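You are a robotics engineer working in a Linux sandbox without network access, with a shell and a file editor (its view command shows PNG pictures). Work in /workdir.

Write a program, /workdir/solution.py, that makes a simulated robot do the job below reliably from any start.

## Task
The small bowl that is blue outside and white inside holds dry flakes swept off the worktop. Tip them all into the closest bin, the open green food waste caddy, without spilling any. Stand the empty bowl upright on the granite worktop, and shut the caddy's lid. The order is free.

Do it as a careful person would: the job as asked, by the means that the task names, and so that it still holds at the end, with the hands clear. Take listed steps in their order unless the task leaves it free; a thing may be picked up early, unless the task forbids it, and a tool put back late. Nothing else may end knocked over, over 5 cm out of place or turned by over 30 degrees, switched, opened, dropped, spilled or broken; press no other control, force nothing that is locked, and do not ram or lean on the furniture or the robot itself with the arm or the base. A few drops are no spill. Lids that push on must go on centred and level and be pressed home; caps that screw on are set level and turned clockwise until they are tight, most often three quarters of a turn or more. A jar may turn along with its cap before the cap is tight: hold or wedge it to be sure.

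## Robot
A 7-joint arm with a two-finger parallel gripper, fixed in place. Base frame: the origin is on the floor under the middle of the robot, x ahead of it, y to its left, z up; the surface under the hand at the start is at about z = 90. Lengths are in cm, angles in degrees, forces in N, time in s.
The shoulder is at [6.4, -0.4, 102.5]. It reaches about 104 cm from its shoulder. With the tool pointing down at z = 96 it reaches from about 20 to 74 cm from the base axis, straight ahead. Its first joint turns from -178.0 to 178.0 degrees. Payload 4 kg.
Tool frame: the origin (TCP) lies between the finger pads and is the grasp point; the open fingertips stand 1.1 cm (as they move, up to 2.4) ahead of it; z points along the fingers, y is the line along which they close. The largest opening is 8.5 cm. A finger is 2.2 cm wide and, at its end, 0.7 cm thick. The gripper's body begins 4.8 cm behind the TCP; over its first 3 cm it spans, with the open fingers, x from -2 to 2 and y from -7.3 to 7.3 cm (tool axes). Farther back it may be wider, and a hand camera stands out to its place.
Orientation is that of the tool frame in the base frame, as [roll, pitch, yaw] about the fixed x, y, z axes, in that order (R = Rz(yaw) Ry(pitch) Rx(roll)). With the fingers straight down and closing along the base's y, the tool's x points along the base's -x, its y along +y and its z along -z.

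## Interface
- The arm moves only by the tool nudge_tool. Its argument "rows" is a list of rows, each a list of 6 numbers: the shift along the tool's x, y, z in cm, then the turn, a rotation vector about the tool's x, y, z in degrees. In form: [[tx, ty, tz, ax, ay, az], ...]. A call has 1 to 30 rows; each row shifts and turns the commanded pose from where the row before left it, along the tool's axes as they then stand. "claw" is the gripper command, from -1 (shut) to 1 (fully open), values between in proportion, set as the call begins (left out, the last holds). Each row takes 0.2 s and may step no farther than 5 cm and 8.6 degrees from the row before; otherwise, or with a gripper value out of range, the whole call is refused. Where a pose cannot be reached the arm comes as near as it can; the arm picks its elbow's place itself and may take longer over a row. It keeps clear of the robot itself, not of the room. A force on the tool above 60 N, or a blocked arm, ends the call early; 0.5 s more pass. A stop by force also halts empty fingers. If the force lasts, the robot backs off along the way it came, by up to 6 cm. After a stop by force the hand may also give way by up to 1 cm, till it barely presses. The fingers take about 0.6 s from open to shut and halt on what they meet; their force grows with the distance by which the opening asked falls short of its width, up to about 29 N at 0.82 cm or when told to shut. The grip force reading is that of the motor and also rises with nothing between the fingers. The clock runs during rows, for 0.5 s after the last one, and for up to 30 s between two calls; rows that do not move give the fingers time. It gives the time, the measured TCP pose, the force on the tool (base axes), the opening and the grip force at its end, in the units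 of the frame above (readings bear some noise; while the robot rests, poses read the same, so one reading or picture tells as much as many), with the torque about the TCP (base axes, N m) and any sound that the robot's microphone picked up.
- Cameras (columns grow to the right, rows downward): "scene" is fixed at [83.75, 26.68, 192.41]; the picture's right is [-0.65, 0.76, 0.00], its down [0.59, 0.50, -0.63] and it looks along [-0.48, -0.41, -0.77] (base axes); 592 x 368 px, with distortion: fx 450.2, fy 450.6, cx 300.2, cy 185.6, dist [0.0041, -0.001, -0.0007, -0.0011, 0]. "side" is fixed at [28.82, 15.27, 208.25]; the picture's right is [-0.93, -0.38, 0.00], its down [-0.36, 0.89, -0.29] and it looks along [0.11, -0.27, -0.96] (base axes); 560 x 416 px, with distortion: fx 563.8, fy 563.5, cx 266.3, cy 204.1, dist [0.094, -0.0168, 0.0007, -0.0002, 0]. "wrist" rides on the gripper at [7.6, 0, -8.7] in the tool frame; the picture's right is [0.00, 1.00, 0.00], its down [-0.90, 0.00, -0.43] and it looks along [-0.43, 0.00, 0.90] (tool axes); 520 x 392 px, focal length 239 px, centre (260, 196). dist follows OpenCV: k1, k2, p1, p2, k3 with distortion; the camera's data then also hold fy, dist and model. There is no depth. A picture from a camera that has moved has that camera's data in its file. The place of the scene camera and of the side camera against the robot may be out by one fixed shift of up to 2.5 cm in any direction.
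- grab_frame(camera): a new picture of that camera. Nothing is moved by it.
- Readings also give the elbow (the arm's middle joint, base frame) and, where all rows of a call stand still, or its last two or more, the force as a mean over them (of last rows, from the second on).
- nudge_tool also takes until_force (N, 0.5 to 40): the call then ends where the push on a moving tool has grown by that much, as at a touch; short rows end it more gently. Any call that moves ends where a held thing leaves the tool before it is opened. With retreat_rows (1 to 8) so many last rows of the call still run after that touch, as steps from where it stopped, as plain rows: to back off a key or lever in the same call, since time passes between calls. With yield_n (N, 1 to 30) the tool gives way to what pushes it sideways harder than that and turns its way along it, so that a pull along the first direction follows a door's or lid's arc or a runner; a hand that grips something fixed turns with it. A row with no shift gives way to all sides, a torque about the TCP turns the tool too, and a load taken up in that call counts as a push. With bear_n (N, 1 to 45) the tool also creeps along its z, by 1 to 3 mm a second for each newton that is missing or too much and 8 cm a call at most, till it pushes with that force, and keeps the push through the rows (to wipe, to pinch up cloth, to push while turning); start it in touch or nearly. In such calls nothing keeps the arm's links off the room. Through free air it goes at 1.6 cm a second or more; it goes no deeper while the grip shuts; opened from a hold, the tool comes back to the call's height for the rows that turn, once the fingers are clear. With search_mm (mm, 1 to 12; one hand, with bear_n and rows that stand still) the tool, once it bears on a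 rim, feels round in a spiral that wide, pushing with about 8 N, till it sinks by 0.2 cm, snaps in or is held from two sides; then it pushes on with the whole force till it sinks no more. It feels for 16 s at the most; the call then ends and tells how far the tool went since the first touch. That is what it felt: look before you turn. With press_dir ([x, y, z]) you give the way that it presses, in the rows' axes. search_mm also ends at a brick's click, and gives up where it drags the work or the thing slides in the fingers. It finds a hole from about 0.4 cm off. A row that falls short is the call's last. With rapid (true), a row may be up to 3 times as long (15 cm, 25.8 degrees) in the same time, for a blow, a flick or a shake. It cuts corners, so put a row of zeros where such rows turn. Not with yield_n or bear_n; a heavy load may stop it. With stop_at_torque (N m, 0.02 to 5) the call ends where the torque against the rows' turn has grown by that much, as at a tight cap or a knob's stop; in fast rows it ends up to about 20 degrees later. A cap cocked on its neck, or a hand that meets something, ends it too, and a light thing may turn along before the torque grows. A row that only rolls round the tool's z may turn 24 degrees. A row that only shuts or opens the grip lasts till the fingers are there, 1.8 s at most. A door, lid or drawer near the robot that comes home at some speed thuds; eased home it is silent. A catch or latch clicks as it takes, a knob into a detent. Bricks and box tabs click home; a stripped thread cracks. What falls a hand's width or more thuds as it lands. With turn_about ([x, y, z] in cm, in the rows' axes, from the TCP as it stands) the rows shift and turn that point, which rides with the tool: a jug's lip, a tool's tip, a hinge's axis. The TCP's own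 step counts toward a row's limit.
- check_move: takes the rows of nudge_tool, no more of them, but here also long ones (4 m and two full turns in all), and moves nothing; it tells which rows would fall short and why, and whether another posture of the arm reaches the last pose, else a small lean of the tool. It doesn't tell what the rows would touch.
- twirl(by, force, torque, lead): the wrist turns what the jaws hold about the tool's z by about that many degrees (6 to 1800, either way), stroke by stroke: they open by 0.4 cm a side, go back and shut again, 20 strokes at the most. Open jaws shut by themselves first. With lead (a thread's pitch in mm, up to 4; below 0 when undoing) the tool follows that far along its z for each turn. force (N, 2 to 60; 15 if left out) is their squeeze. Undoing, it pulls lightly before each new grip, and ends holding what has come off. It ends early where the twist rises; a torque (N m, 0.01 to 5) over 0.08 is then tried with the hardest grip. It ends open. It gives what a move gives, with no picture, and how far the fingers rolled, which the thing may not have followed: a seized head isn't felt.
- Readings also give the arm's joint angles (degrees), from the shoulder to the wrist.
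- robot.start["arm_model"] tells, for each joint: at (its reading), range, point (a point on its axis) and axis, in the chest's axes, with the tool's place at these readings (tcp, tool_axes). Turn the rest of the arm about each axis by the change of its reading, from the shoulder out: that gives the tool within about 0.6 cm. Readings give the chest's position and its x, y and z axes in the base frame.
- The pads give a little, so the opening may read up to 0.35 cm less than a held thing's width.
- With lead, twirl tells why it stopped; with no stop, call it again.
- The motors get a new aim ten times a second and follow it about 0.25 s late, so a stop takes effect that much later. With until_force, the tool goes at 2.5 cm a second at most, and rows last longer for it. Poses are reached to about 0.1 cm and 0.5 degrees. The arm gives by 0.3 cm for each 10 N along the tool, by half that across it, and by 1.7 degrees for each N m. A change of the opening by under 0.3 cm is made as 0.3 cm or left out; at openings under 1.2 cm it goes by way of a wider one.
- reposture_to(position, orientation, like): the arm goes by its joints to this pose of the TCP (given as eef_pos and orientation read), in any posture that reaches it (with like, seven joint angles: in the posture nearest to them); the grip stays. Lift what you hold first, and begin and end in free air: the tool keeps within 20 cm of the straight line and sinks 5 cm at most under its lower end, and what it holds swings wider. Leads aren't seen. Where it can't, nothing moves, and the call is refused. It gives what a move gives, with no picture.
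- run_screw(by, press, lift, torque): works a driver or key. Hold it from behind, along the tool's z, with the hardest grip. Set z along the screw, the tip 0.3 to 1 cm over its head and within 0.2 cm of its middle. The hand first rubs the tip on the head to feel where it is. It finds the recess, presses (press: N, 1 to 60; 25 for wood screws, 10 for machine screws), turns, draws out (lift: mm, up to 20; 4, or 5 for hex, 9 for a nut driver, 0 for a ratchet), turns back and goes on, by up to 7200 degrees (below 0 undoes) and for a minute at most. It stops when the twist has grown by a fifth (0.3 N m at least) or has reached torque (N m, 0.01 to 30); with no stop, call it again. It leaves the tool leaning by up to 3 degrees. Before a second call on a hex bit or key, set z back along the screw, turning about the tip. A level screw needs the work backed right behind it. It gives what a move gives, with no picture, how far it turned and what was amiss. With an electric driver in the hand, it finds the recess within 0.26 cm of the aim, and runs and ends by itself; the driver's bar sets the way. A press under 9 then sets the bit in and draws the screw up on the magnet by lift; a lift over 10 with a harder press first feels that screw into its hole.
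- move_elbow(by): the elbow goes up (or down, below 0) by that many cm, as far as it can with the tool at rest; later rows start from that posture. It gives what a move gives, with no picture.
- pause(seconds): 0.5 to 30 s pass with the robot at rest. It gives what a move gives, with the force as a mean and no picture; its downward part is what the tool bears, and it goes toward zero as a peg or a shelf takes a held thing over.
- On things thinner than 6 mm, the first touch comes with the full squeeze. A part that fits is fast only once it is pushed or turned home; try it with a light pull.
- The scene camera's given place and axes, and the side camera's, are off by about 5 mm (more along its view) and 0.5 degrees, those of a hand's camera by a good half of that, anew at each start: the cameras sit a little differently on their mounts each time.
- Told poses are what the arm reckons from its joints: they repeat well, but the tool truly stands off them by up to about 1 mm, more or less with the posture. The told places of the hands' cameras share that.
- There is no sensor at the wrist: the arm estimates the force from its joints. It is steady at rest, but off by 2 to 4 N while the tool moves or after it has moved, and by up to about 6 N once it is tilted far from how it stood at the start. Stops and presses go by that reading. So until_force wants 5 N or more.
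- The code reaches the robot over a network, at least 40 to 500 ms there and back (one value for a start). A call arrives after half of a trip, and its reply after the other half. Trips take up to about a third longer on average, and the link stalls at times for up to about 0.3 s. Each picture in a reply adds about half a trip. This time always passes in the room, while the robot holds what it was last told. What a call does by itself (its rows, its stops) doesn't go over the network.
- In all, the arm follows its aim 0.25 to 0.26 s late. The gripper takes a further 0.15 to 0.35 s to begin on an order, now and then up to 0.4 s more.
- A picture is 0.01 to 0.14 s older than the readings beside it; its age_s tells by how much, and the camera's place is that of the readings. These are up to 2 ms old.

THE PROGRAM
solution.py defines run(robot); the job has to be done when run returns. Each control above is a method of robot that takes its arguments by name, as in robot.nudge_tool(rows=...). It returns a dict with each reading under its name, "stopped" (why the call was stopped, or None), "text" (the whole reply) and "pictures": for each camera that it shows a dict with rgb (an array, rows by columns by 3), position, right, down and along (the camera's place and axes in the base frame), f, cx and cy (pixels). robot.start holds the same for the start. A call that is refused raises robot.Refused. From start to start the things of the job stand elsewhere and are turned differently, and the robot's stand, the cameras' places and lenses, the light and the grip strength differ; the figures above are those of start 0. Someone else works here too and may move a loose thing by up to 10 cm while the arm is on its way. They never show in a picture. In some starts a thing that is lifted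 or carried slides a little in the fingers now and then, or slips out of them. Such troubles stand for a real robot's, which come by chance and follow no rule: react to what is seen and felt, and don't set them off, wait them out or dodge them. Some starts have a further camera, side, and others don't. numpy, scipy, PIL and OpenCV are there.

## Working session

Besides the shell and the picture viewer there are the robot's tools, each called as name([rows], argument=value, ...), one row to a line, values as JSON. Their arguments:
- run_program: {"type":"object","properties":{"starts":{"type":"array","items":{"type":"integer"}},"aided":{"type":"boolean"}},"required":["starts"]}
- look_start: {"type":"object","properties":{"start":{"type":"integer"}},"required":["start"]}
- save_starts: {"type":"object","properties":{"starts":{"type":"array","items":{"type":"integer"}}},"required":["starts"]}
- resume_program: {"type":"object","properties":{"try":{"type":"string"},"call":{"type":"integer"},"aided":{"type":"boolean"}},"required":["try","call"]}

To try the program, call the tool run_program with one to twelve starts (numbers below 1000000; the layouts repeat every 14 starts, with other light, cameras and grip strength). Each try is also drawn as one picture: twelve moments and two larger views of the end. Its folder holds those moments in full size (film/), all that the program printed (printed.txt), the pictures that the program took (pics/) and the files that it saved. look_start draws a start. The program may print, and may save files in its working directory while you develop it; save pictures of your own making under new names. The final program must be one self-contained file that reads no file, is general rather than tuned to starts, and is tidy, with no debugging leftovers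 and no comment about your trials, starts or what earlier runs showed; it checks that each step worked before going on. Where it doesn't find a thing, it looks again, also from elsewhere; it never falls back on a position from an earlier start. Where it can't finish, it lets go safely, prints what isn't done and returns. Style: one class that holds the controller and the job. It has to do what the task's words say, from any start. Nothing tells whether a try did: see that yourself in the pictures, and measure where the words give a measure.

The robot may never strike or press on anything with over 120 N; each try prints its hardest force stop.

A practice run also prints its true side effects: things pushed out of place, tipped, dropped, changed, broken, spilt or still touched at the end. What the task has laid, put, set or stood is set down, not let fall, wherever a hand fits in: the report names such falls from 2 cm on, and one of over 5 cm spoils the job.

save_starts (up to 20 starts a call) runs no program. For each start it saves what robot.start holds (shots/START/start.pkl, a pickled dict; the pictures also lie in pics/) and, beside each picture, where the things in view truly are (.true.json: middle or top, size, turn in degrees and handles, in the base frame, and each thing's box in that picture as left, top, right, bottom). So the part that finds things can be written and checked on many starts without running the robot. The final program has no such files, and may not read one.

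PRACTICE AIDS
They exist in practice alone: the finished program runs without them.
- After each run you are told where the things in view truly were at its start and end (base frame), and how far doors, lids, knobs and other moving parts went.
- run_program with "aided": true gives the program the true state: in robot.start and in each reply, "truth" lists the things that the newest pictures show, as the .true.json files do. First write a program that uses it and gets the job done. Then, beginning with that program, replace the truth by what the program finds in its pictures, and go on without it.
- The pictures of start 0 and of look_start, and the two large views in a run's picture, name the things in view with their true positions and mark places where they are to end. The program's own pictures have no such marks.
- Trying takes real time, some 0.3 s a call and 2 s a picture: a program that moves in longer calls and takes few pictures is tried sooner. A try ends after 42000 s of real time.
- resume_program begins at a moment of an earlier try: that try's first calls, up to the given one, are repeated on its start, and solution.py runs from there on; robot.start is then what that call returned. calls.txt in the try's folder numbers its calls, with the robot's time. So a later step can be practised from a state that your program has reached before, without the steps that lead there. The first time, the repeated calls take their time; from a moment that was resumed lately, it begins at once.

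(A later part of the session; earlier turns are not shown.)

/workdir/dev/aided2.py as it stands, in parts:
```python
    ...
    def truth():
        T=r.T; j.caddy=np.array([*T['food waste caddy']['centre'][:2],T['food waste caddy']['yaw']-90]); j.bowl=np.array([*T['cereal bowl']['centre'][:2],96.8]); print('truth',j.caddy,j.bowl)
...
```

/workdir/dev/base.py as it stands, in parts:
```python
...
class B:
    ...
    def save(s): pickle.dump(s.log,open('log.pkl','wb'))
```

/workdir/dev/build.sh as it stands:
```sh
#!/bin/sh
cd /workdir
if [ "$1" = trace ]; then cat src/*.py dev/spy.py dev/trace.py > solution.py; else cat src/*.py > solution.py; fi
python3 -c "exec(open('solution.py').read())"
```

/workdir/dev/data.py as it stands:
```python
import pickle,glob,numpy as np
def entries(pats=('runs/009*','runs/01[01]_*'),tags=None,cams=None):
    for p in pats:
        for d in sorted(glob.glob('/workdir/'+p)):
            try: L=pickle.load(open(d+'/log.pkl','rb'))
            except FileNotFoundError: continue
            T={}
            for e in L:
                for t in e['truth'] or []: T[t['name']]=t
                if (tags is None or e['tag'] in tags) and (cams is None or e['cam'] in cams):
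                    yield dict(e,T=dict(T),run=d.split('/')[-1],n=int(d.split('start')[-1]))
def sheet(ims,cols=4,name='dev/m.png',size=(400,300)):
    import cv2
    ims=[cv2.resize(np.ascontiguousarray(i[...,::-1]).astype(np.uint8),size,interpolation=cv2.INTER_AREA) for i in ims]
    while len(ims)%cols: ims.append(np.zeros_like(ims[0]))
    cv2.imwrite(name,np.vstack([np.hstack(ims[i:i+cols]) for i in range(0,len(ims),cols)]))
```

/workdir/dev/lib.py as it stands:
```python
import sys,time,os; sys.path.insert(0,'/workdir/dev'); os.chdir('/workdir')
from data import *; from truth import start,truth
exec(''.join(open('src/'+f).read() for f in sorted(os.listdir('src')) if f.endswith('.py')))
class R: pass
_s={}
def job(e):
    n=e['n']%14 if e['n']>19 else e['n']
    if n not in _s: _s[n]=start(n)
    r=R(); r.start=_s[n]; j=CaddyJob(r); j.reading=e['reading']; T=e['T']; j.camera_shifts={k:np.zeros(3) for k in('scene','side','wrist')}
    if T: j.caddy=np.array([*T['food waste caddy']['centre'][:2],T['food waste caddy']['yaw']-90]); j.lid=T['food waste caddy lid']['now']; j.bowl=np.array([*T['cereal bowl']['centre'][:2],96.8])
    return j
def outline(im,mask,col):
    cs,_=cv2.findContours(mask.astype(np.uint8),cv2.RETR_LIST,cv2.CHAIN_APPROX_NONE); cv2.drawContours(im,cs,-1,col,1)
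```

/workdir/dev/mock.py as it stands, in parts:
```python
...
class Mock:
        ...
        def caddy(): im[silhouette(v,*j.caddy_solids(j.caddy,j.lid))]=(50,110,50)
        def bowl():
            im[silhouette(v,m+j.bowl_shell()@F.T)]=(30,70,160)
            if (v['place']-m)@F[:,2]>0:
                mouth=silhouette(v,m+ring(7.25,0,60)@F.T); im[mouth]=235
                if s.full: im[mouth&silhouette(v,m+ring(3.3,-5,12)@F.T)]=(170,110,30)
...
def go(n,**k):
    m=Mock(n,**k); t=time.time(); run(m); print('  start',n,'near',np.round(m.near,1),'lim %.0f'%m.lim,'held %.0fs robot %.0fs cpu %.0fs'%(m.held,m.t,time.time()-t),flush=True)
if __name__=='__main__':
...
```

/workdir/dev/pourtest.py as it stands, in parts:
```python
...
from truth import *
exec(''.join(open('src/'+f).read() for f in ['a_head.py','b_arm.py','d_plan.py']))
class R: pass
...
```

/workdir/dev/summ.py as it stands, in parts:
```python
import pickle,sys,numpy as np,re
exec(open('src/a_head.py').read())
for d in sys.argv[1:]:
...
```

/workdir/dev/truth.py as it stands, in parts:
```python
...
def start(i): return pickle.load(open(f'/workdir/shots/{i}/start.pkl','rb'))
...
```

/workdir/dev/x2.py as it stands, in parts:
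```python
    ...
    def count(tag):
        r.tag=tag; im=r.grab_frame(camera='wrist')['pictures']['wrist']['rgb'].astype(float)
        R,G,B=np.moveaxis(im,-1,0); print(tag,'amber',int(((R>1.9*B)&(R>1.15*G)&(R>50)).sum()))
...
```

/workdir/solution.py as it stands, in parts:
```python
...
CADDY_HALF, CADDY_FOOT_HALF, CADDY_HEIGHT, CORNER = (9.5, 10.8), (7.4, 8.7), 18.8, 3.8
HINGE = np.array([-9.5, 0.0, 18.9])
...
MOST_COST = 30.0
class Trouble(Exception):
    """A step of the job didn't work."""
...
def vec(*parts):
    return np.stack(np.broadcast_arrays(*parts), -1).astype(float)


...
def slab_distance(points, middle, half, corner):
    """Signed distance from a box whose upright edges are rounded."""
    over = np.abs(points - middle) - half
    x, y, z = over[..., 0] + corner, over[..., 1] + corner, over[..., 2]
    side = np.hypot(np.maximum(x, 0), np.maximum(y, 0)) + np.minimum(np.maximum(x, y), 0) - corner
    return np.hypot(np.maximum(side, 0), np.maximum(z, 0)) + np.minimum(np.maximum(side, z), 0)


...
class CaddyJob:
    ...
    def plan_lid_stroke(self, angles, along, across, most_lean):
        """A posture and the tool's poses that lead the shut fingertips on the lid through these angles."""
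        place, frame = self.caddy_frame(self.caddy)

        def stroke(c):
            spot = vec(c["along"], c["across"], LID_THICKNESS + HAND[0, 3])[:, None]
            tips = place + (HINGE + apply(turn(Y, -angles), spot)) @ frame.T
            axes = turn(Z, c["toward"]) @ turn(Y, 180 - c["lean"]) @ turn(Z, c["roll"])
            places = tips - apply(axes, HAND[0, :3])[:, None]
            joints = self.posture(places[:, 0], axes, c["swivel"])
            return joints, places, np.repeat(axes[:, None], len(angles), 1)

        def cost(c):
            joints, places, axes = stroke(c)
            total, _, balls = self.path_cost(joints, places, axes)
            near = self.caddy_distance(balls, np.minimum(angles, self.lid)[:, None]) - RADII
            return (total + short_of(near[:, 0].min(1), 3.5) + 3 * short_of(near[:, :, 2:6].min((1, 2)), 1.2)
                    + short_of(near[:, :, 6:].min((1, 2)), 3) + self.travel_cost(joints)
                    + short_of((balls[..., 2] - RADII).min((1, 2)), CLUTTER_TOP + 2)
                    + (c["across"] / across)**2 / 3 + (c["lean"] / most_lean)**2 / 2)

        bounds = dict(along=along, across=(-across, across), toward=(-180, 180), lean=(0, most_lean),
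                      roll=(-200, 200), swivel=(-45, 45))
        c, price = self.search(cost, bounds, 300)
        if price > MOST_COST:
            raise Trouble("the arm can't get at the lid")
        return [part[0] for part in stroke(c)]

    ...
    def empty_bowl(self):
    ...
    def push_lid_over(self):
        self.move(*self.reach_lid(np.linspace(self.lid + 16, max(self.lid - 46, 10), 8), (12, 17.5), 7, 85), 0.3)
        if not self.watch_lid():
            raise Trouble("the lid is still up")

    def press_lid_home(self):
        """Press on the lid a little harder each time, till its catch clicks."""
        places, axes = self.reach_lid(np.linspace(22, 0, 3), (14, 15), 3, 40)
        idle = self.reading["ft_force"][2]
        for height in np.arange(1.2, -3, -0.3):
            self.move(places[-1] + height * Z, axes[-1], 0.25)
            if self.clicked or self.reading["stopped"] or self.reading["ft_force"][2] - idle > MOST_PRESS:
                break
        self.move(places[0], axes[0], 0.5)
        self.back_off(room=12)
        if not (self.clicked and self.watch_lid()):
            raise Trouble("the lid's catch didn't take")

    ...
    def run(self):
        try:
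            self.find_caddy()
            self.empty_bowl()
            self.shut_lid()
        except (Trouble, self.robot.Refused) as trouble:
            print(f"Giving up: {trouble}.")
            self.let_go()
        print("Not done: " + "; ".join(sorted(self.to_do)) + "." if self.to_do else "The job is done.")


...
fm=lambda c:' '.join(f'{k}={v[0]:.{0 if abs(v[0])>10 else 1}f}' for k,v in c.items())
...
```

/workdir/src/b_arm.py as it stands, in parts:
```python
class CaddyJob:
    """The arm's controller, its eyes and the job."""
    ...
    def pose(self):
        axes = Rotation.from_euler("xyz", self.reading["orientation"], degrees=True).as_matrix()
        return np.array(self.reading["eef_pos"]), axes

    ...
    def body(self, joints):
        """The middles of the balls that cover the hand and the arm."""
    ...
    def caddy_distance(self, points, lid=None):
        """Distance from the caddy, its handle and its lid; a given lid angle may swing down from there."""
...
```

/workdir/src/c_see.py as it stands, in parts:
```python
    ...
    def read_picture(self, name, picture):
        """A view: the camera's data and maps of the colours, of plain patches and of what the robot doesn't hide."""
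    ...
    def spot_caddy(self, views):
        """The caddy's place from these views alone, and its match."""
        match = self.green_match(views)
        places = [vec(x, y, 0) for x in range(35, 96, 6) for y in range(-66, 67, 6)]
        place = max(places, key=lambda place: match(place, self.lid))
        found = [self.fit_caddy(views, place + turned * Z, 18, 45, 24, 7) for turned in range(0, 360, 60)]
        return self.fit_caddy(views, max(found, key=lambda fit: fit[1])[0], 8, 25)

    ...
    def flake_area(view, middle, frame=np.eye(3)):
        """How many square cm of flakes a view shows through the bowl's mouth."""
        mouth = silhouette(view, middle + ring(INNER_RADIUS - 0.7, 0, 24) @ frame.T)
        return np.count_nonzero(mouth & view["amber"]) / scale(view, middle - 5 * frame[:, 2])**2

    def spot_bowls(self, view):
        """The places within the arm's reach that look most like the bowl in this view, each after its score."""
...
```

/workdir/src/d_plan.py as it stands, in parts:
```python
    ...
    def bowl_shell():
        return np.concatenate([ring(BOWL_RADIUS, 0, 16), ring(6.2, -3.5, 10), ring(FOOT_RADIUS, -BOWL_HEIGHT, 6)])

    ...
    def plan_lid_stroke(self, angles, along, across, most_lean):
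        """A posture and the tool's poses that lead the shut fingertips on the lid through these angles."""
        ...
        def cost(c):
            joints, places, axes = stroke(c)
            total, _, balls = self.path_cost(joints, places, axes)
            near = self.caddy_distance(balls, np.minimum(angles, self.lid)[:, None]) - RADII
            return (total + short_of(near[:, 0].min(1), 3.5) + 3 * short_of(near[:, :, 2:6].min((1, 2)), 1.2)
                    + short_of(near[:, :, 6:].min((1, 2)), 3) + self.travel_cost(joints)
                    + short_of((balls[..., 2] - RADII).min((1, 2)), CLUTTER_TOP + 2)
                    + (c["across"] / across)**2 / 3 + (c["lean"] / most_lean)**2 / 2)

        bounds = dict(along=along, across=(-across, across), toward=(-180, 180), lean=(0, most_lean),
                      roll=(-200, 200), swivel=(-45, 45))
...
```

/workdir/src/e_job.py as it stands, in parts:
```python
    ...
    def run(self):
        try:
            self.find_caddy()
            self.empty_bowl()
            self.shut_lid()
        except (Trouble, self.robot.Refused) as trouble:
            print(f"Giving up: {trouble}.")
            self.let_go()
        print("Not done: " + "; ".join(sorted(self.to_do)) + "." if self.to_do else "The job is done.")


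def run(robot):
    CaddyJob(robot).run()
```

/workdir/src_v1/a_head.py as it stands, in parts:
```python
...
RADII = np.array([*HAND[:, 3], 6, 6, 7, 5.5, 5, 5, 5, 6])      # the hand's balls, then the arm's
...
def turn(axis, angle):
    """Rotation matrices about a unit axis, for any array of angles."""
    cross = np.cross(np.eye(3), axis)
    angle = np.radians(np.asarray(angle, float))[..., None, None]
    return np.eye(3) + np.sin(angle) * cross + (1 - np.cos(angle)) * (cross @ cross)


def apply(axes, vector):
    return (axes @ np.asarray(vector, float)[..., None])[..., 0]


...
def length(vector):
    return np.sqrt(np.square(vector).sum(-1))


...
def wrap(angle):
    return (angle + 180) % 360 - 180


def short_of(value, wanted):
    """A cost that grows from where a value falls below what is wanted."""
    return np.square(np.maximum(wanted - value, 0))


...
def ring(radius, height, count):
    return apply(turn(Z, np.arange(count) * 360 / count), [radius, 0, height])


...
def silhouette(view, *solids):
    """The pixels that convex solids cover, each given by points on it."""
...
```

View /workdir/dev/m.png

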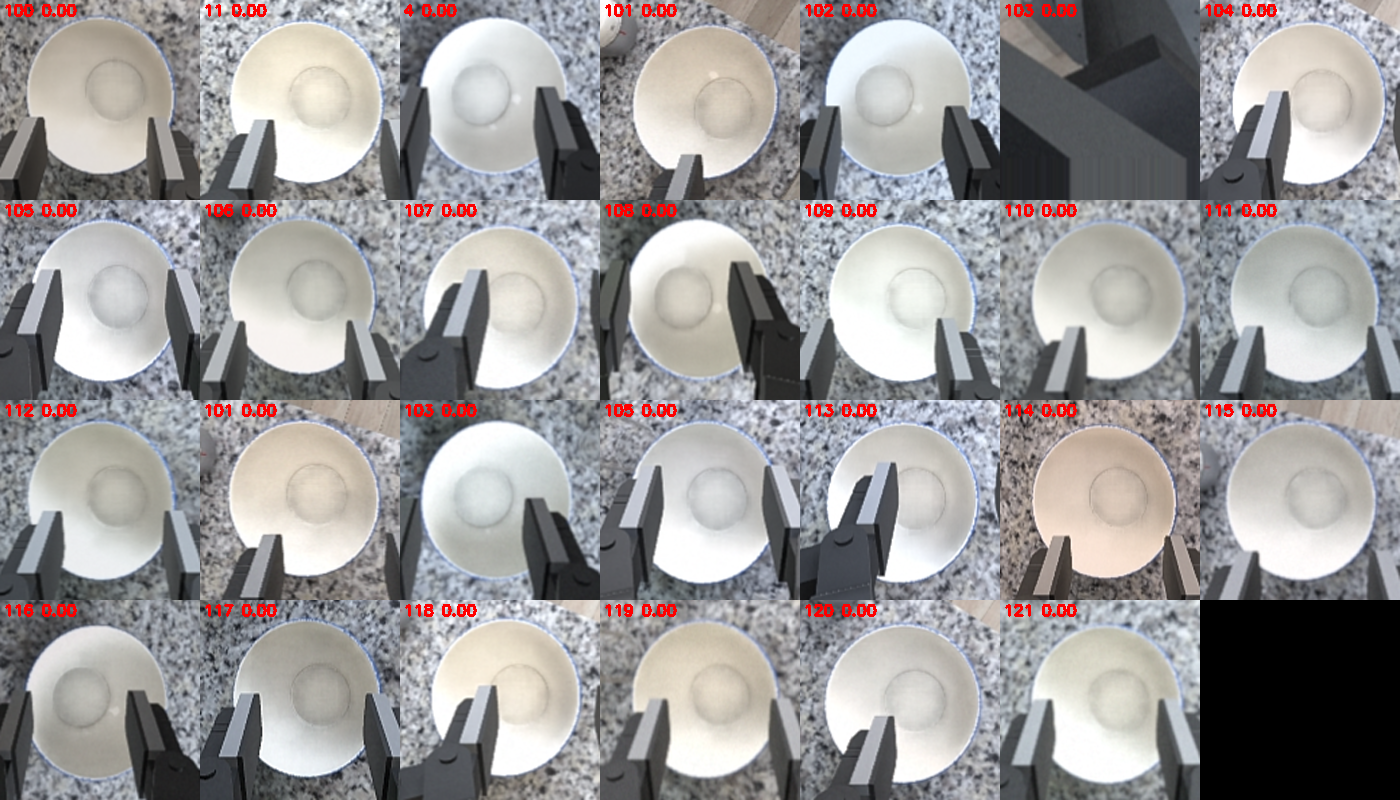

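save_starts(starts=[200,201,202,203,204,205,206,207,208,209,210,211,212,213,214,215,216,217,218,219])

```text
shots/200: start.pkl, pics/000_scene.true.json, pics/000_wrist.true.json, pics/000_side.true.json
shots/201: start.pkl, pics/000_scene.true.json, pics/000_wrist.true.json, pics/000_side.true.json
shots/202: start.pkl, pics/000_scene.true.json, pics/000_wrist.true.json, pics/000_side.true.json
shots/203: start.pkl, pics/000_scene.true.json, pics/000_wrist.true.json, pics/000_side.true.json
shots/204: start.pkl, pics/000_scene.true.json, pics/000_wrist.true.json, pics/000_side.true.json
shots/205: start.pkl, pics/000_scene.true.json, pics/000_wrist.true.json, pics/000_side.true.json
shots/206: start.pkl, pics/000_scene.true.json, pics/000_wrist.true.json, pics/000_side.true.json
shots/207: start.pkl, pics/000_scene.true.json, pics/000_wrist.true.json, pics/000_side.true.json
shots/208: start.pkl, pics/000_scene.true.json, pics/000_wrist.true.json, pics/000_side.true.json
shots/209: start.pkl, pics/000_scene.true.json, pics/000_wrist.true.json, pics/000_side.true.json
shots/210: start.pkl, pics/000_scene.true.json, pics/000_wrist.true.json, pics/000_side.true.json
shots/211: start.pkl, pics/000_scene.true.json, pics/000_wrist.true.json, pics/000_side.true.json
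shots/212: start.pkl, pics/000_scene.true.json, pics/000_wrist.true.json, pics/000_side.true.json
shots/213: start.pkl, pics/000_scene.true.json, pics/000_wrist.true.json, pics/000_side.true.json
shots/214: start.pkl, pics/000_scene.true.json, pics/000_wrist.true.json, pics/000_side.true.json
shots/215: start.pkl, pics/000_scene.true.json, pics/000_wrist.true.json, pics/000_side.true.json
shots/216: start.pkl, pics/000_scene.true.json, pics/000_wrist.true.json, pics/000_side.true.json
shots/217: start.pkl, pics/000_scene.true.json, pics/000_wrist.true.json, pics/000_side.true.json
shots/218: start.pkl, pics/000_scene.true.json, pics/000_wrist.true.json, pics/000_side.true.json
shots/219: start.pkl, pics/000_scene.true.json, pics/000_wrist.true.json, pics/000_side.true.json
```

```bash
cd /workdir && cat dev/truth.py; ls shots/200/pics shots/200
```

```text
import json,glob,pickle
def truth(i):
    T={}
    for f in glob.glob(f'/workdir/shots/{i}/pics/*.true.json'):
        for t in json.load(open(f))['things']:
            k=t['name']
            if k in T and T[k].get('centre')!=t.get('centre'):
                k=k+str(t.get('centre'))
            T[k]=t
    return T
def start(i): return pickle.load(open(f'/workdir/shots/{i}/start.pkl','rb'))
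if __name__=='__main__':
    for i in range(20):
        T=truth(i); d=start(i)
        b=T['cereal bowl'];c=T['food waste caddy'];l=T['food waste caddy lid'];h=T['food waste caddy handle'];w=T['island worktop']
        print(i,'eef',d['eef_pos'],d['orientation'],d['joint angles'],'chest',d['chest position'])
        print('   bowl',b['centre'],b['size'],'caddy',c['centre'],c['size'],c['yaw'],'piv',l['pivot'],l['now'],h['now'],'top',w['top'],w['yaw'])
        print('   glasses',[t['centre'][:2] for k,t in T.items() if 'glass' in k])
    print(set(t['name'] for i in range(20) for t in truth(i).values()))
shots/200:
pics
start.pkl

shots/200/pics:
000_scene.json
000_scene.png
000_scene.true.json
000_side.json
000_side.png
000_side.true.json
000_wrist.json
000_wrist.png
000_wrist.true.json
```

save_starts(starts=[220,221,222,223,224,225,226,227,228,229,230,231,232,233,234,235,236,237,238,239])

```text
shots/220: start.pkl, pics/000_scene.true.json, pics/000_wrist.true.json, pics/000_side.true.json
shots/221: start.pkl, pics/000_scene.true.json, pics/000_wrist.true.json, pics/000_side.true.json
shots/222: start.pkl, pics/000_scene.true.json, pics/000_wrist.true.json, pics/000_side.true.json
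shots/223: start.pkl, pics/000_scene.true.json, pics/000_wrist.true.json, pics/000_side.true.json
shots/224: start.pkl, pics/000_scene.true.json, pics/000_wrist.true.json, pics/000_side.true.json
shots/225: start.pkl, pics/000_scene.true.json, pics/000_wrist.true.json, pics/000_side.true.json
shots/226: start.pkl, pics/000_scene.true.json, pics/000_wrist.true.json, pics/000_side.true.json
shots/227: start.pkl, pics/000_scene.true.json, pics/000_wrist.true.json, pics/000_side.true.json
shots/228: start.pkl, pics/000_scene.true.json, pics/000_wrist.true.json, pics/000_side.true.json
shots/229: start.pkl, pics/000_scene.true.json, pics/000_wrist.true.json, pics/000_side.true.json
shots/230: start.pkl, pics/000_scene.true.json, pics/000_wrist.true.json, pics/000_side.true.json
shots/231: start.pkl, pics/000_scene.true.json, pics/000_wrist.true.json, pics/000_side.true.json
shots/232: start.pkl, pics/000_scene.true.json, pics/000_wrist.true.json, pics/000_side.true.json
shots/233: start.pkl, pics/000_scene.true.json, pics/000_wrist.true.json, pics/000_side.true.json
shots/234: start.pkl, pics/000_scene.true.json, pics/000_wrist.true.json, pics/000_side.true.json
shots/235: start.pkl, pics/000_scene.true.json, pics/000_wrist.true.json, pics/000_side.true.json
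shots/236: start.pkl, pics/000_scene.true.json, pics/000_wrist.true.json, pics/000_side.true.json
shots/237: start.pkl, pics/000_scene.true.json, pics/000_wrist.true.json, pics/000_side.true.json
shots/238: start.pkl, pics/000_scene.true.json, pics/000_wrist.true.json, pics/000_side.true.json
shots/239: start.pkl, pics/000_scene.true.json, pics/000_wrist.true.json, pics/000_side.true.json
```

save_starts(starts=[240,241,242,243,244,245,246,247,248,249,250,251,252,253,254,255,256,257,258,259])

```text
shots/240: start.pkl, pics/000_scene.true.json, pics/000_wrist.true.json, pics/000_side.true.json
shots/241: start.pkl, pics/000_scene.true.json, pics/000_wrist.true.json, pics/000_side.true.json
shots/242: start.pkl, pics/000_scene.true.json, pics/000_wrist.true.json, pics/000_side.true.json
shots/243: start.pkl, pics/000_scene.true.json, pics/000_wrist.true.json, pics/000_side.true.json
shots/244: start.pkl, pics/000_scene.true.json, pics/000_wrist.true.json, pics/000_side.true.json
shots/245: start.pkl, pics/000_scene.true.json, pics/000_wrist.true.json, pics/000_side.true.json
shots/246: start.pkl, pics/000_scene.true.json, pics/000_wrist.true.json, pics/000_side.true.json
shots/247: start.pkl, pics/000_scene.true.json, pics/000_wrist.true.json, pics/000_side.true.json
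shots/248: start.pkl, pics/000_scene.true.json, pics/000_wrist.true.json, pics/000_side.true.json
shots/249: start.pkl, pics/000_scene.true.json, pics/000_wrist.true.json, pics/000_side.true.json
shots/250: start.pkl, pics/000_scene.true.json, pics/000_wrist.true.json, pics/000_side.true.json
shots/251: start.pkl, pics/000_scene.true.json, pics/000_wrist.true.json, pics/000_side.true.json
shots/252: start.pkl, pics/000_scene.true.json, pics/000_wrist.true.json, pics/000_side.true.json
shots/253: start.pkl, pics/000_scene.true.json, pics/000_wrist.true.json, pics/000_side.true.json
shots/254: start.pkl, pics/000_scene.true.json, pics/000_wrist.true.json, pics/000_side.true.json
shots/255: start.pkl, pics/000_scene.true.json, pics/000_wrist.true.json, pics/000_side.true.json
shots/256: start.pkl, pics/000_scene.true.json, pics/000_wrist.true.json, pics/000_side.true.json
shots/257: start.pkl, pics/000_scene.true.json, pics/000_wrist.true.json, pics/000_side.true.json
shots/258: start.pkl, pics/000_scene.true.json, pics/000_wrist.true.json, pics/000_side.true.json
shots/259: start.pkl, pics/000_scene.true.json, pics/000_wrist.true.json, pics/000_side.true.json
```

save_starts(starts=[260,261,262,263,264,265,266,267,268,269,270,271,272,273,274,275,276,277,278,279])

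```text
shots/260: start.pkl, pics/000_scene.true.json, pics/000_wrist.true.json, pics/000_side.true.json
shots/261: start.pkl, pics/000_scene.true.json, pics/000_wrist.true.json, pics/000_side.true.json
shots/262: start.pkl, pics/000_scene.true.json, pics/000_wrist.true.json, pics/000_side.true.json
shots/263: start.pkl, pics/000_scene.true.json, pics/000_wrist.true.json, pics/000_side.true.json
shots/264: start.pkl, pics/000_scene.true.json, pics/000_wrist.true.json, pics/000_side.true.json
shots/265: start.pkl, pics/000_scene.true.json, pics/000_wrist.true.json, pics/000_side.true.json
shots/266: start.pkl, pics/000_scene.true.json, pics/000_wrist.true.json, pics/000_side.true.json
shots/267: start.pkl, pics/000_scene.true.json, pics/000_wrist.true.json, pics/000_side.true.json
shots/268: start.pkl, pics/000_scene.true.json, pics/000_wrist.true.json, pics/000_side.true.json
shots/269: start.pkl, pics/000_scene.true.json, pics/000_wrist.true.json, pics/000_side.true.json
shots/270: start.pkl, pics/000_scene.true.json, pics/000_wrist.true.json, pics/000_side.true.json
shots/271: start.pkl, pics/000_scene.true.json, pics/000_wrist.true.json, pics/000_side.true.json
shots/272: start.pkl, pics/000_scene.true.json, pics/000_wrist.true.json, pics/000_side.true.json
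shots/273: start.pkl, pics/000_scene.true.json, pics/000_wrist.true.json, pics/000_side.true.json
shots/274: start.pkl, pics/000_scene.true.json, pics/000_wrist.true.json, pics/000_side.true.json
shots/275: start.pkl, pics/000_scene.true.json, pics/000_wrist.true.json, pics/000_side.true.json
shots/276: start.pkl, pics/000_scene.true.json, pics/000_wrist.true.json, pics/000_side.true.json
shots/277: start.pkl, pics/000_scene.true.json, pics/000_wrist.true.json, pics/000_side.true.json
shots/278: start.pkl, pics/000_scene.true.json, pics/000_wrist.true.json, pics/000_side.true.json
shots/279: start.pkl, pics/000_scene.true.json, pics/000_wrist.true.json, pics/000_side.true.json
```

```bash
cd /workdir && export OMP_NUM_THREADS=1 OPENBLAS_NUM_THREADS=1; cat > dev/t5.py <<'EOF'
exec(open('/workdir/dev/lib.py').read())
rows=[]
for n in range(200+int(sys.argv[1]),280,2):
    r=R(); r.start=start(n); T=truth(n); j=CaddyJob(r)
    views=[j.read_picture(k,p) for k,p in r.start['pictures'].items()]
    tc=np.array([*T['food waste caddy']['centre'][:2],T['food waste caddy']['yaw']-90]); tb=np.array([*T['cereal bowl']['centre'][:2],96.8])
    out=[n]
    for vs in (views,[v for v in views if v['name']!='side']):
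        c,m=j.spot_caddy(vs); j.caddy=c
        f=sorted((f for v in vs for f in j.spot_bowls(v)),key=lambda f:-f[0])
        out+=[length((c-tc)[:2]),abs(wrap(c[2]-tc[2])),m,max([s for s,p in f if length(p-tb)<6],default=0),max(s for s,p in f if length(p-tb)>=6)]
    rows.append(out)
np.save(f'/tmp/t5_{sys.argv[1]}.npy',rows)
EOF
time (python3 dev/t5.py 0 & python3 dev/t5.py 1; wait); python3 - <<'EOF'
import numpy as np
np.set_printoptions(precision=2,suppress=True,linewidth=200)
a=np.vstack([np.load(f'/tmp/t5_{i}.npy') for i in (0,1)])
print(np.percentile(a,[0,5,50,95,100],axis=0))
print(a[(a[:,1]>5)|(a[:,2]>15)|(a[:,6]>5)|(a[:,7]>15)|(a[:,4]<.95)|(a[:,9]<.95)|(a[:,5]>.8)|(a[:,3]<.7)])
EOF
```

```text
[[200.     0.13   0.01   0.82   1.07   0.41   0.09   0.     0.81   0.55   0.33]
 [203.95   0.25   0.12   0.86   1.16   0.43   0.22   0.06   0.82   0.97   0.37]
 [239.5    0.87   0.73   0.92   1.38   0.53   0.76   1.03   0.92   1.37   0.46]
 [275.05   1.39   2.37   0.95   1.59   0.67   1.9    3.48   0.95   1.59   0.64]
 [279.     1.5    4.82   0.96   1.69   0.72   2.08   7.     0.95   1.69   0.73]]
[[244.     1.09   0.72   0.9    1.28   0.61   0.2    2.06   0.88   0.74   0.45]
 [255.     1.41   0.55   0.94   1.15   0.7    0.72   0.93   0.92   0.77   0.46]
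 [267.     1.13   0.67   0.93   1.27   0.46   1.42   0.6    0.92   0.55   0.46]
 [269.     1.22   0.9    0.92   1.26   0.56   0.78   1.79   0.9    0.7    0.47]]
real	1m33.827s
user	2m55.058s
sys	0m9.290s
```

```bash
cd /workdir && export OMP_NUM_THREADS=1 OPENBLAS_NUM_THREADS=1; cat > dev/t6.py <<'EOF'
exec(open('/workdir/dev/lib.py').read())
np.set_printoptions(precision=2,suppress=True,linewidth=200)
rows={}
for n in [*range(20),*range(200,280)]:
    s=start(n)
    for k,p in s['pictures'].items():
        im=np.asarray(p['rgb'],float).reshape(-1,3)+15
        rb,gm=im[:,0]/im[:,2],im[:,1]/np.maximum(im[:,0],im[:,2])
        grey=(np.abs(np.log(rb))<.45)&(gm<1.1)&(im.mean(1)>90)
        rows.setdefault(k,[]).append([n,np.median(rb[grey]),np.median(gm[grey]),np.median(im[grey])])
for k,v in rows.items(): print(k,'\n',np.percentile(v,[0,2,10,50,90,98,100],axis=0).T[1:])
out=[]
for e in entries(['runs/01[6-9]*'],tags=['watch_standing_bowl','watch_held_bowl'],cams=['wrist']):
    j=job(e); v=j.read_picture('wrist',e['pic']); b=e['T']['cereal bowl']
    if b['tilt']>8 or b['centre'][2]<90: continue
    m=silhouette(v,b['centre']+ring(5.8,3.4,24))&v['shown']; soft=cv2.GaussianBlur(np.asarray(e['pic']['rgb'],np.float32),(0,0),.8)+15
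    if m.sum()<200: continue
    rb=(soft[...,0]/soft[...,2])[m]; a=j.flake_area(v,b['centre']+3.4*Z)
    out.append([e['n'],a,np.percentile(rb,30),np.percentile(rb,97),np.percentile(rb,99.9)])
out=np.array(out)
for n in np.unique(out[:,0]):
    o=out[out[:,0]==n]; f,em=o[o[:,1]>3],o[o[:,1]<=3]
    print(int(n),'full area %.0f-%.0f white %.2f flake %.2f'%(f[:,1].min(),f[:,1].max(),np.median(f[:,2]),f[:,3].min()),'empty area %.2f white %.2f top %.2f rel %.2f'%(em[:,1].max(),em[:,2].max(),em[:,4].max(),(em[:,4]/em[:,2]).max()))
EOF
python3 dev/t6.py
```

```text
scene 
 [[  0.89   0.93   0.96   1.01   1.07   1.11   1.15]
 [  0.93   0.94   0.95   0.97   0.99   1.     1.01]
 [139.   142.98 151.   167.   182.1  196.02 208.  ]]
wrist 
 [[  0.86   0.92   0.96   1.05   1.14   1.16   1.17]
 [  0.9    0.93   0.94   0.97   0.98   0.99   1.  ]
 [125.   130.98 139.   154.   168.1  183.02 203.  ]]
side 
 [[  0.9    0.92   0.97   1.05   1.13   1.18   1.31]
 [  0.87   0.9    0.94   0.96   0.98   0.98   1.  ]
 [136.   140.   149.9  162.   179.1  193.08 216.  ]]
4 full area 12-28 white 1.00 flake 2.19 empty area 0.00 white 1.00 top 1.04 rel 1.05
11 full area 21-33 white 1.08 flake 2.61 empty area 0.00 white 1.09 top 1.17 rel 1.12
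100 full area 19-32 white 1.11 flake 2.65 empty area 0.00 white 1.13 top 1.21 rel 1.09
101 full area 17-32 white 1.12 flake 2.60 empty area 0.00 white 1.12 top 1.23 rel 1.11
102 full area 17-28 white 1.01 flake 2.30 empty area 0.00 white 1.02 top 1.07 rel 1.05
103 full area 17-28 white 0.98 flake 2.21 empty area 0.00 white 1.01 top 1.07 rel 1.08
104 full area 19-32 white 1.07 flake 2.53 empty area 0.00 white 1.08 top 1.15 rel 1.11
105 full area 9-31 white 0.99 flake 1.14 empty area 0.00 white 1.01 top 1.08 rel 1.06
106 full area 15-29 white 1.04 flake 2.45 empty area 0.00 white 1.04 top 1.11 rel 1.06
107 full area 13-31 white 1.05 flake 1.47 empty area 0.00 white 1.05 top 1.13 rel 1.11
108 full area 10-31 white 1.10 flake 1.28 empty area 0.00 white 1.08 top 1.13 rel 1.05
109 full area 18-28 white 1.01 flake 2.39 empty area 0.00 white 1.01 top 1.07 rel 1.07
110 full area 21-30 white 1.04 flake 2.41 empty area 0.00 white 1.04 top 1.10 rel 1.06
111 full area 20-29 white 0.99 flake 2.28 empty area 0.00 white 0.99 top 1.03 rel 1.05
112 full area 19-30 white 1.04 flake 2.47 empty area 0.00 white 1.04 top 1.10 rel 1.10
113 full area 11-30 white 1.00 flake 1.34 empty area 0.00 white 1.01 top 1.07 rel 1.09
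114 full area 21-31 white 1.18 flake 2.76 empty area 0.00 white 1.21 top 1.30 rel 1.07
115 full area 19-29 white 1.03 flake 2.37 empty area 0.00 white 1.03 top 1.09 rel 1.06
116 full area 18-29 white 1.06 flake 2.33 empty area 0.00 white 1.07 top 1.11 rel 1.05
117 full area 18-31 white 1.01 flake 2.50 empty area 0.00 white 1.02 top 1.14 rel 1.16
118 full area 16-31 white 1.09 flake 2.60 empty area 0.01 white 1.11 top 1.22 rel 1.13
119 full area 14-31 white 1.13 flake 1.98 empty area 0.00 white 1.10 top 1.18 rel 1.10
120 full area 20-30 white 1.03 flake 2.42 empty area 0.00 white 1.04 top 1.10 rel 1.06
121 full area 14-30 white 1.05 flake 1.27 empty area 0.00 white 1.04 top 1.11 rel 1.07
```

```bash
cd /workdir && export OMP_NUM_THREADS=1 OPENBLAS_NUM_THREADS=1; cat > dev/m2.py <<'EOF'
import sys; args=sys.argv[1:]; sys.argv=['x']
exec(open('/workdir/dev/mock.py').read())
import io,contextlib
def clear(j,b): return j.caddy_distance(b+j.bowl_shell()+np.linspace(0,12,4)[:,None,None]*Z).min()
for seed in range(int(args[1]),int(args[2]),2):
    g=np.random.default_rng(seed); n=seed%14; mode=args[0]
    while True:
        k=dict(side=g.random()<.5)
        if mode=='layout': k.update(bowl_off=g.uniform(-6,6,2),caddy_off=np.array([*g.uniform(-6,6,2),g.uniform(-180,180)]))
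        m=Mock(n,**k)
        if clear(m.j,m.bowl[0])>3: break
    note=''
    if mode!='layout':
        when=g.integers(2,10 if mode=='bowl' else 24)
        def ev(s):
            global note
            if s.n!=when or (mode=='bowl' and (s.j.grip is not None or s.j.pose()[0][2]<99)): return
            for _ in range(50):
                d=apply(turn(Z,g.uniform(0,360)),g.uniform(4,10)*X); c0=s.j.caddy.copy()
                if mode=='bowl':
                    if clear(s.j,s.bowl[0]+d)>1.5: s.bowl=(s.bowl[0]+d,s.bowl[1]); note=f'moved {d.round()} at {when}'; return
                else:
                    s.j.caddy=c0+d+g.uniform(-20,20)*Z
                    if min(clear(s.j,b0),clear(s.j,s.bowl[0]))>1.5 and (s.j.caddy_distance(s.j.body(s.q))-RADII).min()>6: note=f'moved {d.round()} at {when}'; return
                    s.j.caddy=c0
        m.events=ev
    b0=m.bowl[0].copy(); c1=m.j.caddy.copy(); t=time.time(); o=io.StringIO()
    with contextlib.redirect_stdout(o): run(m)
    print(seed,'b',b0[:2].round(),'c',c1.round(),'S' if k['side'] else '-',note,'near',np.round(m.near,1),'lim %.0f'%m.lim,'held %.0f rob %.0f cpu %.0f'%(m.held,m.t,time.time()-t),'FULL' if m.full else '',o.getvalue().replace('The job is done.','ok').replace('\n','|')[:260],flush=True)
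EOF
(python3 dev/m2.py layout 0 42 > /tmp/a.txt 2>&1 & python3 dev/m2.py layout 1 42 > /tmp/b.txt 2>&1; wait); sort -n /tmp/a.txt /tmp/b.txt
```

```text
0 b [ 58. -34.] c [ 44.   8. 162.] -  near [5.9 3.7] lim 4 held 34 rob 86 cpu 17  ok|
1 b [ 72. -50.] c [ 76. -20.  -8.] -  near [2.8 4.1] lim 15 held 34 rob 73 cpu 15  ok|
2 b [ 59. -37.] c [55. -8. 73.] S  near [3.9 3. ] lim 5 held 34 rob 76 cpu 22  ok|
3 b [ 51. -45.] c [  64.  -11. -280.] S  near [4.1 3. ] lim 6 held 33 rob 77 cpu 16  ok|
4 b [ 67. -28.] c [  58.   14. -145.] -  near [3.7 4.6] lim 0 held 33 rob 83 cpu 23  ok|
5 b [ 59. -32.] c [  71.    0. -117.] S  near [4.  3.2] lim 9 held 33 rob 81 cpu 19  ok|
6 b [ 69. -52.] c [  55.   16. -198.] -  near [6.5 3.6] lim 0 held 34 rob 80 cpu 26  ok|
7 b [ 68. -35.] c [  65.  -12. -167.] S  near [3.3 4.3] lim 5 held 29 rob 75 cpu 16  ok|
8 b [ 72. -52.] c [ 67. -12. -51.] S  near [3.5 3.1] lim 7 held 34 rob 77 cpu 16  ok|
9 b [ 61. -49.] c [ 60. -20.  39.] -  near [3.4 2.7] lim 11 held 32 rob 82 cpu 21  ok|
10 b [ 68. -23.] c [  62.    9. -131.] -  near [3.8 4.4] lim 5 held 31 rob 81 cpu 19  ok|
11 b [ 55. -45.] c [ 58. -12. 165.] S  near [7.6 5.2] lim 13 held 29 rob 50 cpu 18  Setback: the arm can't get at the lid.|Setback: the arm can't get at the lid.|Setback: the arm can't get at the lid.|Giving up: the lid couldn't be shut.|Not done: shut the caddy's lid.|
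12 b [ 60. -32.] c [ 49.   7. -81.] S  near [6.8 3.3] lim 3 held 33 rob 88 cpu 17  ok|
13 b [ 63. -45.] c [ 54. -18. -83.] -  near [3.3 5. ] lim 8 held 30 rob 78 cpu 14  ok|
14 b [ 59. -26.] c [55.  6. 30.] -  near [3.4 3.4] lim 0 held 31 rob 77 cpu 16  ok|
15 b [ 71. -47.] c [  65.  -17. -107.] -  near [6.5 4.1] lim 6 held 30 rob 75 cpu 14  ok|
16 b [ 61. -45.] c [  58.   -8. -181.] -  near [4.7 4.6] lim 10 held 30 rob 50 cpu 19  Setback: the arm can't get at the lid.|Setback: the arm can't get at the lid.|Setback: the arm can't get at the lid.|Giving up: the lid couldn't be shut.|Not done: shut the caddy's lid.|
17 b [ 50. -48.] c [  61.   -9. -297.] -  near [3.6 2.8] lim 6 held 33 rob 73 cpu 22  ok|
18 b [ 70. -36.] c [ 58.  19. -78.] S  near [3.8 2.9] lim 5 held 35 rob 81 cpu 20  ok|
19 b [ 69. -29.] c [59. -4. 58.] S  near [3.4 2.8] lim 6 held 35 rob 86 cpu 25  ok|
20 b [ 70. -55.] c [  57.   10. -400.] S  near [3.3 3.1] lim 5 held 38 rob 89 cpu 25  ok|
21 b [ 66. -36.] c [60. -9. 86.] -  near [4.2 2.9] lim 5 held 35 rob 85 cpu 17  ok|
22 b [ 63. -55.] c [ 66. -17. 164.] S  near [7.1 4.8] lim 11 held 29 rob 51 cpu 18  Setback: the arm can't get at the lid.|Setback: the arm can't get at the lid.|Setback: the arm can't get at the lid.|Giving up: the lid couldn't be shut.|Not done: shut the caddy's lid.|
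23 b [ 65. -54.] c [ 52. -21.  16.] -  near [3.4 2.8] lim 6 held 32 rob 76 cpu 30  ok|
24 b [ 62. -21.] c [ 57.   6. -48.] S  near [3.4 3. ] lim 7 held 32 rob 84 cpu 20  ok|
25 b [ 49. -49.] c [ 62. -14. -99.] S  near [6.2 4.2] lim 5 held 31 rob 76 cpu 15  ok|
26 b [ 52. -33.] c [55. 13. 33.] S  near [4.1 3.5] lim 8 held 34 rob 74 cpu 19  ok|
27 b [ 57. -54.] c [  55.   -7. -140.] -  near [3.  4.5] lim 5 held 32 rob 80 cpu 20  ok|
28 b [ 65. -26.] c [ 45.  -1. -48.] -  near [3.2 4.3] lim 4 held 30 rob 75 cpu 22  ok|
29 b [ 66. -51.] c [ 67. -15.  62.] S  near [3.8 3. ] lim 8 held 33 rob 75 cpu 23  ok|
30 b [ 61. -45.] c [ 61.  -6. 123.] S  near [5.5 3.2] lim 5 held 32 rob 79 cpu 18  ok|
31 b [ 49. -46.] c [  62.   -4. -422.] -  near [3.2 4.6] lim 8 held 33 rob 80 cpu 18  ok|
32 b [ 68. -35.] c [61. 15. 69.] S  near [3.9 2.9] lim 7 held 36 rob 81 cpu 20  ok|
33 b [ 65. -21.] c [ 62.  -1. -72.] S  near [4.  3.7] lim 5 held 29 rob 73 cpu 19  ok|
34 b [ 75. -54.] c [  59.   10. -142.] S  near [4.6 3.8] lim 4 held 34 rob 88 cpu 28  ok|
35 b [ 69. -35.] c [  70.   -6. -208.] S  near [6.9 3.1] lim 16 held 29 rob 46 cpu 16  Setback: the arm can't get at the lid.|Setback: the arm can't get at the lid.|Setback: the arm can't get at the lid.|Giving up: the lid couldn't be shut.|Not done: shut the caddy's lid.|
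36 b [ 65. -45.] c [ 63. -14.  -8.] S  near [4.  3.2] lim 12 held 28 rob 74 cpu 17  ok|
37 b [ 65. -55.] c [  59.  -25. -129.] -  near [7.  4.9] lim 5 held 29 rob 76 cpu 21  ok|
38 b [ 60. -19.] c [  58.   11. -239.] S  near [5. 3.] lim 6 held 32 rob 82 cpu 18  ok|
39 b [ 55. -50.] c [ 61.  -7. 116.] -  near [4.3 2.9] lim 5 held 32 rob 75 cpu 21  ok|
40 b [ 57. -22.] c [ 47.  11. 168.] -  near [3.  4.4] lim 4 held 34 rob 84 cpu 17  ok|
41 b [ 62. -54.] c [  61.   -8. -298.] -  near [3.5 3. ] lim 10 held 35 rob 78 cpu 24  ok|
```

```bash
cd /workdir && export OMP_NUM_THREADS=1 OPENBLAS_NUM_THREADS=1; cat > dev/sub.py <<'EOF'
def sub(f,a,b):
    s=open(f).read(); assert s.count(a)==1,(f,a,s.count(a)); open(f,'w').write(s.replace(a,b))
A,B,C,D,E=['/workdir/src/'+x for x in('a_head.py','b_arm.py','c_see.py','d_plan.py','e_job.py')]
EOF
python3 - <<'EOF'
exec(open('/workdir/dev/sub.py').read())
sub(D,'''                    + (c["across"] / across)**2 / 3 + (c["lean"] / most_lean)**2 / 2)

        bounds = dict(along=along, across=(-across, across), toward''','''                    + (c["across"] / across)**2 / 3 + short_of(across, np.abs(c["across"])) / 2
                    + (c["lean"] / most_lean)**2 / 2)

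        bounds = dict(along=along, across=(-across - 3, across + 3), toward''')
EOF
cat > dev/lidtest.py <<'EOF'
exec(open('/workdir/dev/lib.py').read())
r=R(); r.start=start(0); j=CaddyJob(r)
print([round(wrap(truth(n)['food waste caddy']['yaw']-90)) for n in range(14)])
old=j.search
def s(*a,**k):
    c,p=old(*a,**k); j.last=(c,p); return c,p
j.search=s
for x,y in ((52,0),(60,-10),(60,15),(70,-18)):
    for b in (0,90,115,135,160,180,200,225,245,270):
        j.caddy=np.array([x,y,b],float)
        try: j.plan_lid_stroke(np.linspace(124,62,8),(12,17.5),7,85)
        except Trouble: pass
        c,p=j.last; d=(turn(Z,c['toward'])@turn(Y,180-c['lean']))[0][:,2]; nrm=turn(Z,b)@turn(Y,-108)@Z
        print(f"{b}: {p:.0f} ac{c['across'][0]:.0f} al{c['along'][0]:.0f} l{c['lean'][0]:.0f} th{np.degrees(np.arcsin(d@nrm)):.0f}",end=' | ')
    print()
EOF
python3 dev/lidtest.py
```

```text
[13, 20, -9, 104, -101, -21, 114, -87, -12, -111, -73, 11, 16, 116]
0: 2 ac-6 al13 l66 th-37 | 90: 1 ac-1 al15 l64 th-34 | 115: 2 ac4 al13 l76 th-36 | 135: 3 ac8 al18 l65 th3 | 160: 4 ac9 al18 l71 th13 | 180: 6 ac-9 al16 l80 th23 | 200: 4 ac-9 al16 l80 th6 | 225: 3 ac-8 al18 l65 th-5 | 245: 1 ac1 al12 l85 th-42 | 270: 1 ac2 al13 l56 th-34 | 
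0: 1 ac-1 al15 l59 th-33 | 90: 2 ac0 al13 l83 th-46 | 115: 3 ac8 al18 l63 th-6 | 135: 4 ac9 al17 l66 th13 | 160: 7 ac10 al17 l84 th27 | 180: 7 ac-10 al17 l84 th26 | 200: 5 ac-9 al15 l81 th4 | 225: 2 ac-8 al18 l60 th-5 | 245: 1 ac-2 al17 l66 th-30 | 270: 1 ac-1 al15 l49 th-28 | 
0: 1 ac0 al18 l38 th-20 | 90: 1 ac1 al18 l48 th-19 | 115: 1 ac-0 al16 l68 th-33 | 135: 2 ac7 al18 l74 th-20 | 160: 4 ac9 al17 l68 th12 | 180: 7 ac10 al14 l85 th19 | 200: 9 ac-10 al15 l85 th30 | 225: 5 ac-9 al17 l80 th11 | 245: 3 ac-9 al13 l70 th-11 | 270: 1 ac1 al13 l84 th-43 | 
0: 0 ac-2 al17 l39 th-21 | 90: 2 ac7 al18 l61 th-15 | 115: 4 ac9 al17 l66 th10 | 135: 6 ac10 al17 l81 th24 | 160: 24 ac10 al12 l85 th42 | 180: 11 ac-10 al16 l85 th35 | 200: 5 ac-9 al17 l79 th17 | 225: 3 ac-8 al17 l63 th-2 | 245: 1 ac-3 al13 l73 th-34 | 270: 1 ac-2 al18 l52 th-26 | 
```

```bash
cd /workdir && export OMP_NUM_THREADS=1 OPENBLAS_NUM_THREADS=1; python3 - <<'EOF'
exec(open('/workdir/dev/sub.py').read())
sub(D,'''                    + (c["across"] / across)**2 / 3 + short_of(across, np.abs(c["across"])) / 2
                    + (c["lean"] / most_lean)**2 / 2)

        bounds = dict(along=along, across=(-across - 3, across + 3), toward''','''                    + short_of(margin, 4) / 2 + (c["across"] / across)**2 * 0.7 + (c["lean"] / most_lean)**2 / 2)

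        bounds = dict(along=along, across=(-across, across), toward''')
sub(D,'''            return (total + short_of(near[:, 0].min(1), 3.5)''','''            margin = -slab_distance(vec(c["along"], c["across"], 0), -HINGE * X, [*CADDY_HALF, 9], CORNER)
            return (total + short_of(near[:, 0].min(1), 3.5)''')
sub(D,'short_of(margin, 4) / 2','short_of(margin, 3) * 0.7')
sub(E,'(12, 17.5), 7, 85)','(12, 17.5), 10, 85)')
sub(E,'(14, 15), 3, 40)','(14, 15), 4, 40)')
EOF
sed -i 's/(12,17.5),7,85/(12,17.5),10,85/' dev/lidtest.py; python3 dev/lidtest.py
dev/build.sh trace; python3 - <<'EOF'
s=open('/workdir/solution.py').read()
a='''            return (total + short_of(near[:, 0].min(1), 3.5)'''
s=s.replace(a,'''            if most_lean>60: total=total+short_of(np.degrees(np.arcsin(axes[:,0,:,2]@(frame@turn(Y,-108)@Z))),32)/5
'''+a).replace('''        if price > MOST_COST:
            raise Trouble("the arm can't get at the lid")''','''        print(fm(c),price)
        if price > MOST_COST:
            raise Trouble("the arm can't get at the lid")''').replace("            self.empty_bowl()\n","")
open('/workdir/solution.py','w').write(s)
EOF
```

```text
[13, 20, -9, 104, -101, -21, 114, -87, -12, -111, -73, 11, 16, 116]
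0: 2 ac-8 al13 l62 th-33 | 90: 1 ac-3 al15 l63 th-33 | 115: 2 ac3 al13 l81 th-40 | 135: 3 ac9 al15 l72 th-9 | 160: 4 ac9 al15 l83 th9 | 180: 6 ac-10 al15 l83 th22 | 200: 4 ac-9 al15 l73 th9 | 225: 2 ac-8 al12 l71 th-16 | 245: 2 ac4 al12 l85 th-42 | 270: 1 ac2 al13 l56 th-34 | 
0: 1 ac-3 al15 l62 th-35 | 90: 2 ac-0 al13 l77 th-43 | 115: 2 ac8 al15 l72 th-15 | 135: 4 ac9 al16 l78 th5 | 160: 7 ac10 al15 l84 th25 | 180: 7 ac-10 al15 l76 th28 | 200: 4 ac-9 al16 l82 th6 | 225: 2 ac-8 al13 l69 th-18 | 245: 1 ac-3 al12 l76 th-43 | 270: 1 ac-1 al13 l54 th-34 | 
0: 1 ac0 al16 l45 th-27 | 90: 1 ac-0 al14 l59 th-34 | 115: 1 ac2 al16 l70 th-34 | 135: 2 ac8 al15 l66 th-15 | 160: 3 ac9 al14 l79 th-0 | 180: 6 ac10 al14 l85 th19 | 200: 8 ac-10 al15 l84 th31 | 225: 4 ac-9 al15 l84 th7 | 245: 2 ac-9 al13 l73 th-11 | 270: 2 ac-3 al15 l81 th-38 | 
0: 1 ac0 al16 l45 th-26 | 90: 2 ac7 al13 l69 th-26 | 115: 3 ac9 al15 l76 th1 | 135: 6 ac10 al14 l85 th19 | 160: 32 ac10 al16 l85 th46 | 180: 10 ac-10 al13 l85 th33 | 200: 5 ac-9 al15 l85 th11 | 225: 2 ac-8 al15 l73 th-12 | 245: 1 ac-3 al13 l73 th-34 | 270: 1 ac-0 al16 l52 th-28 | 
```

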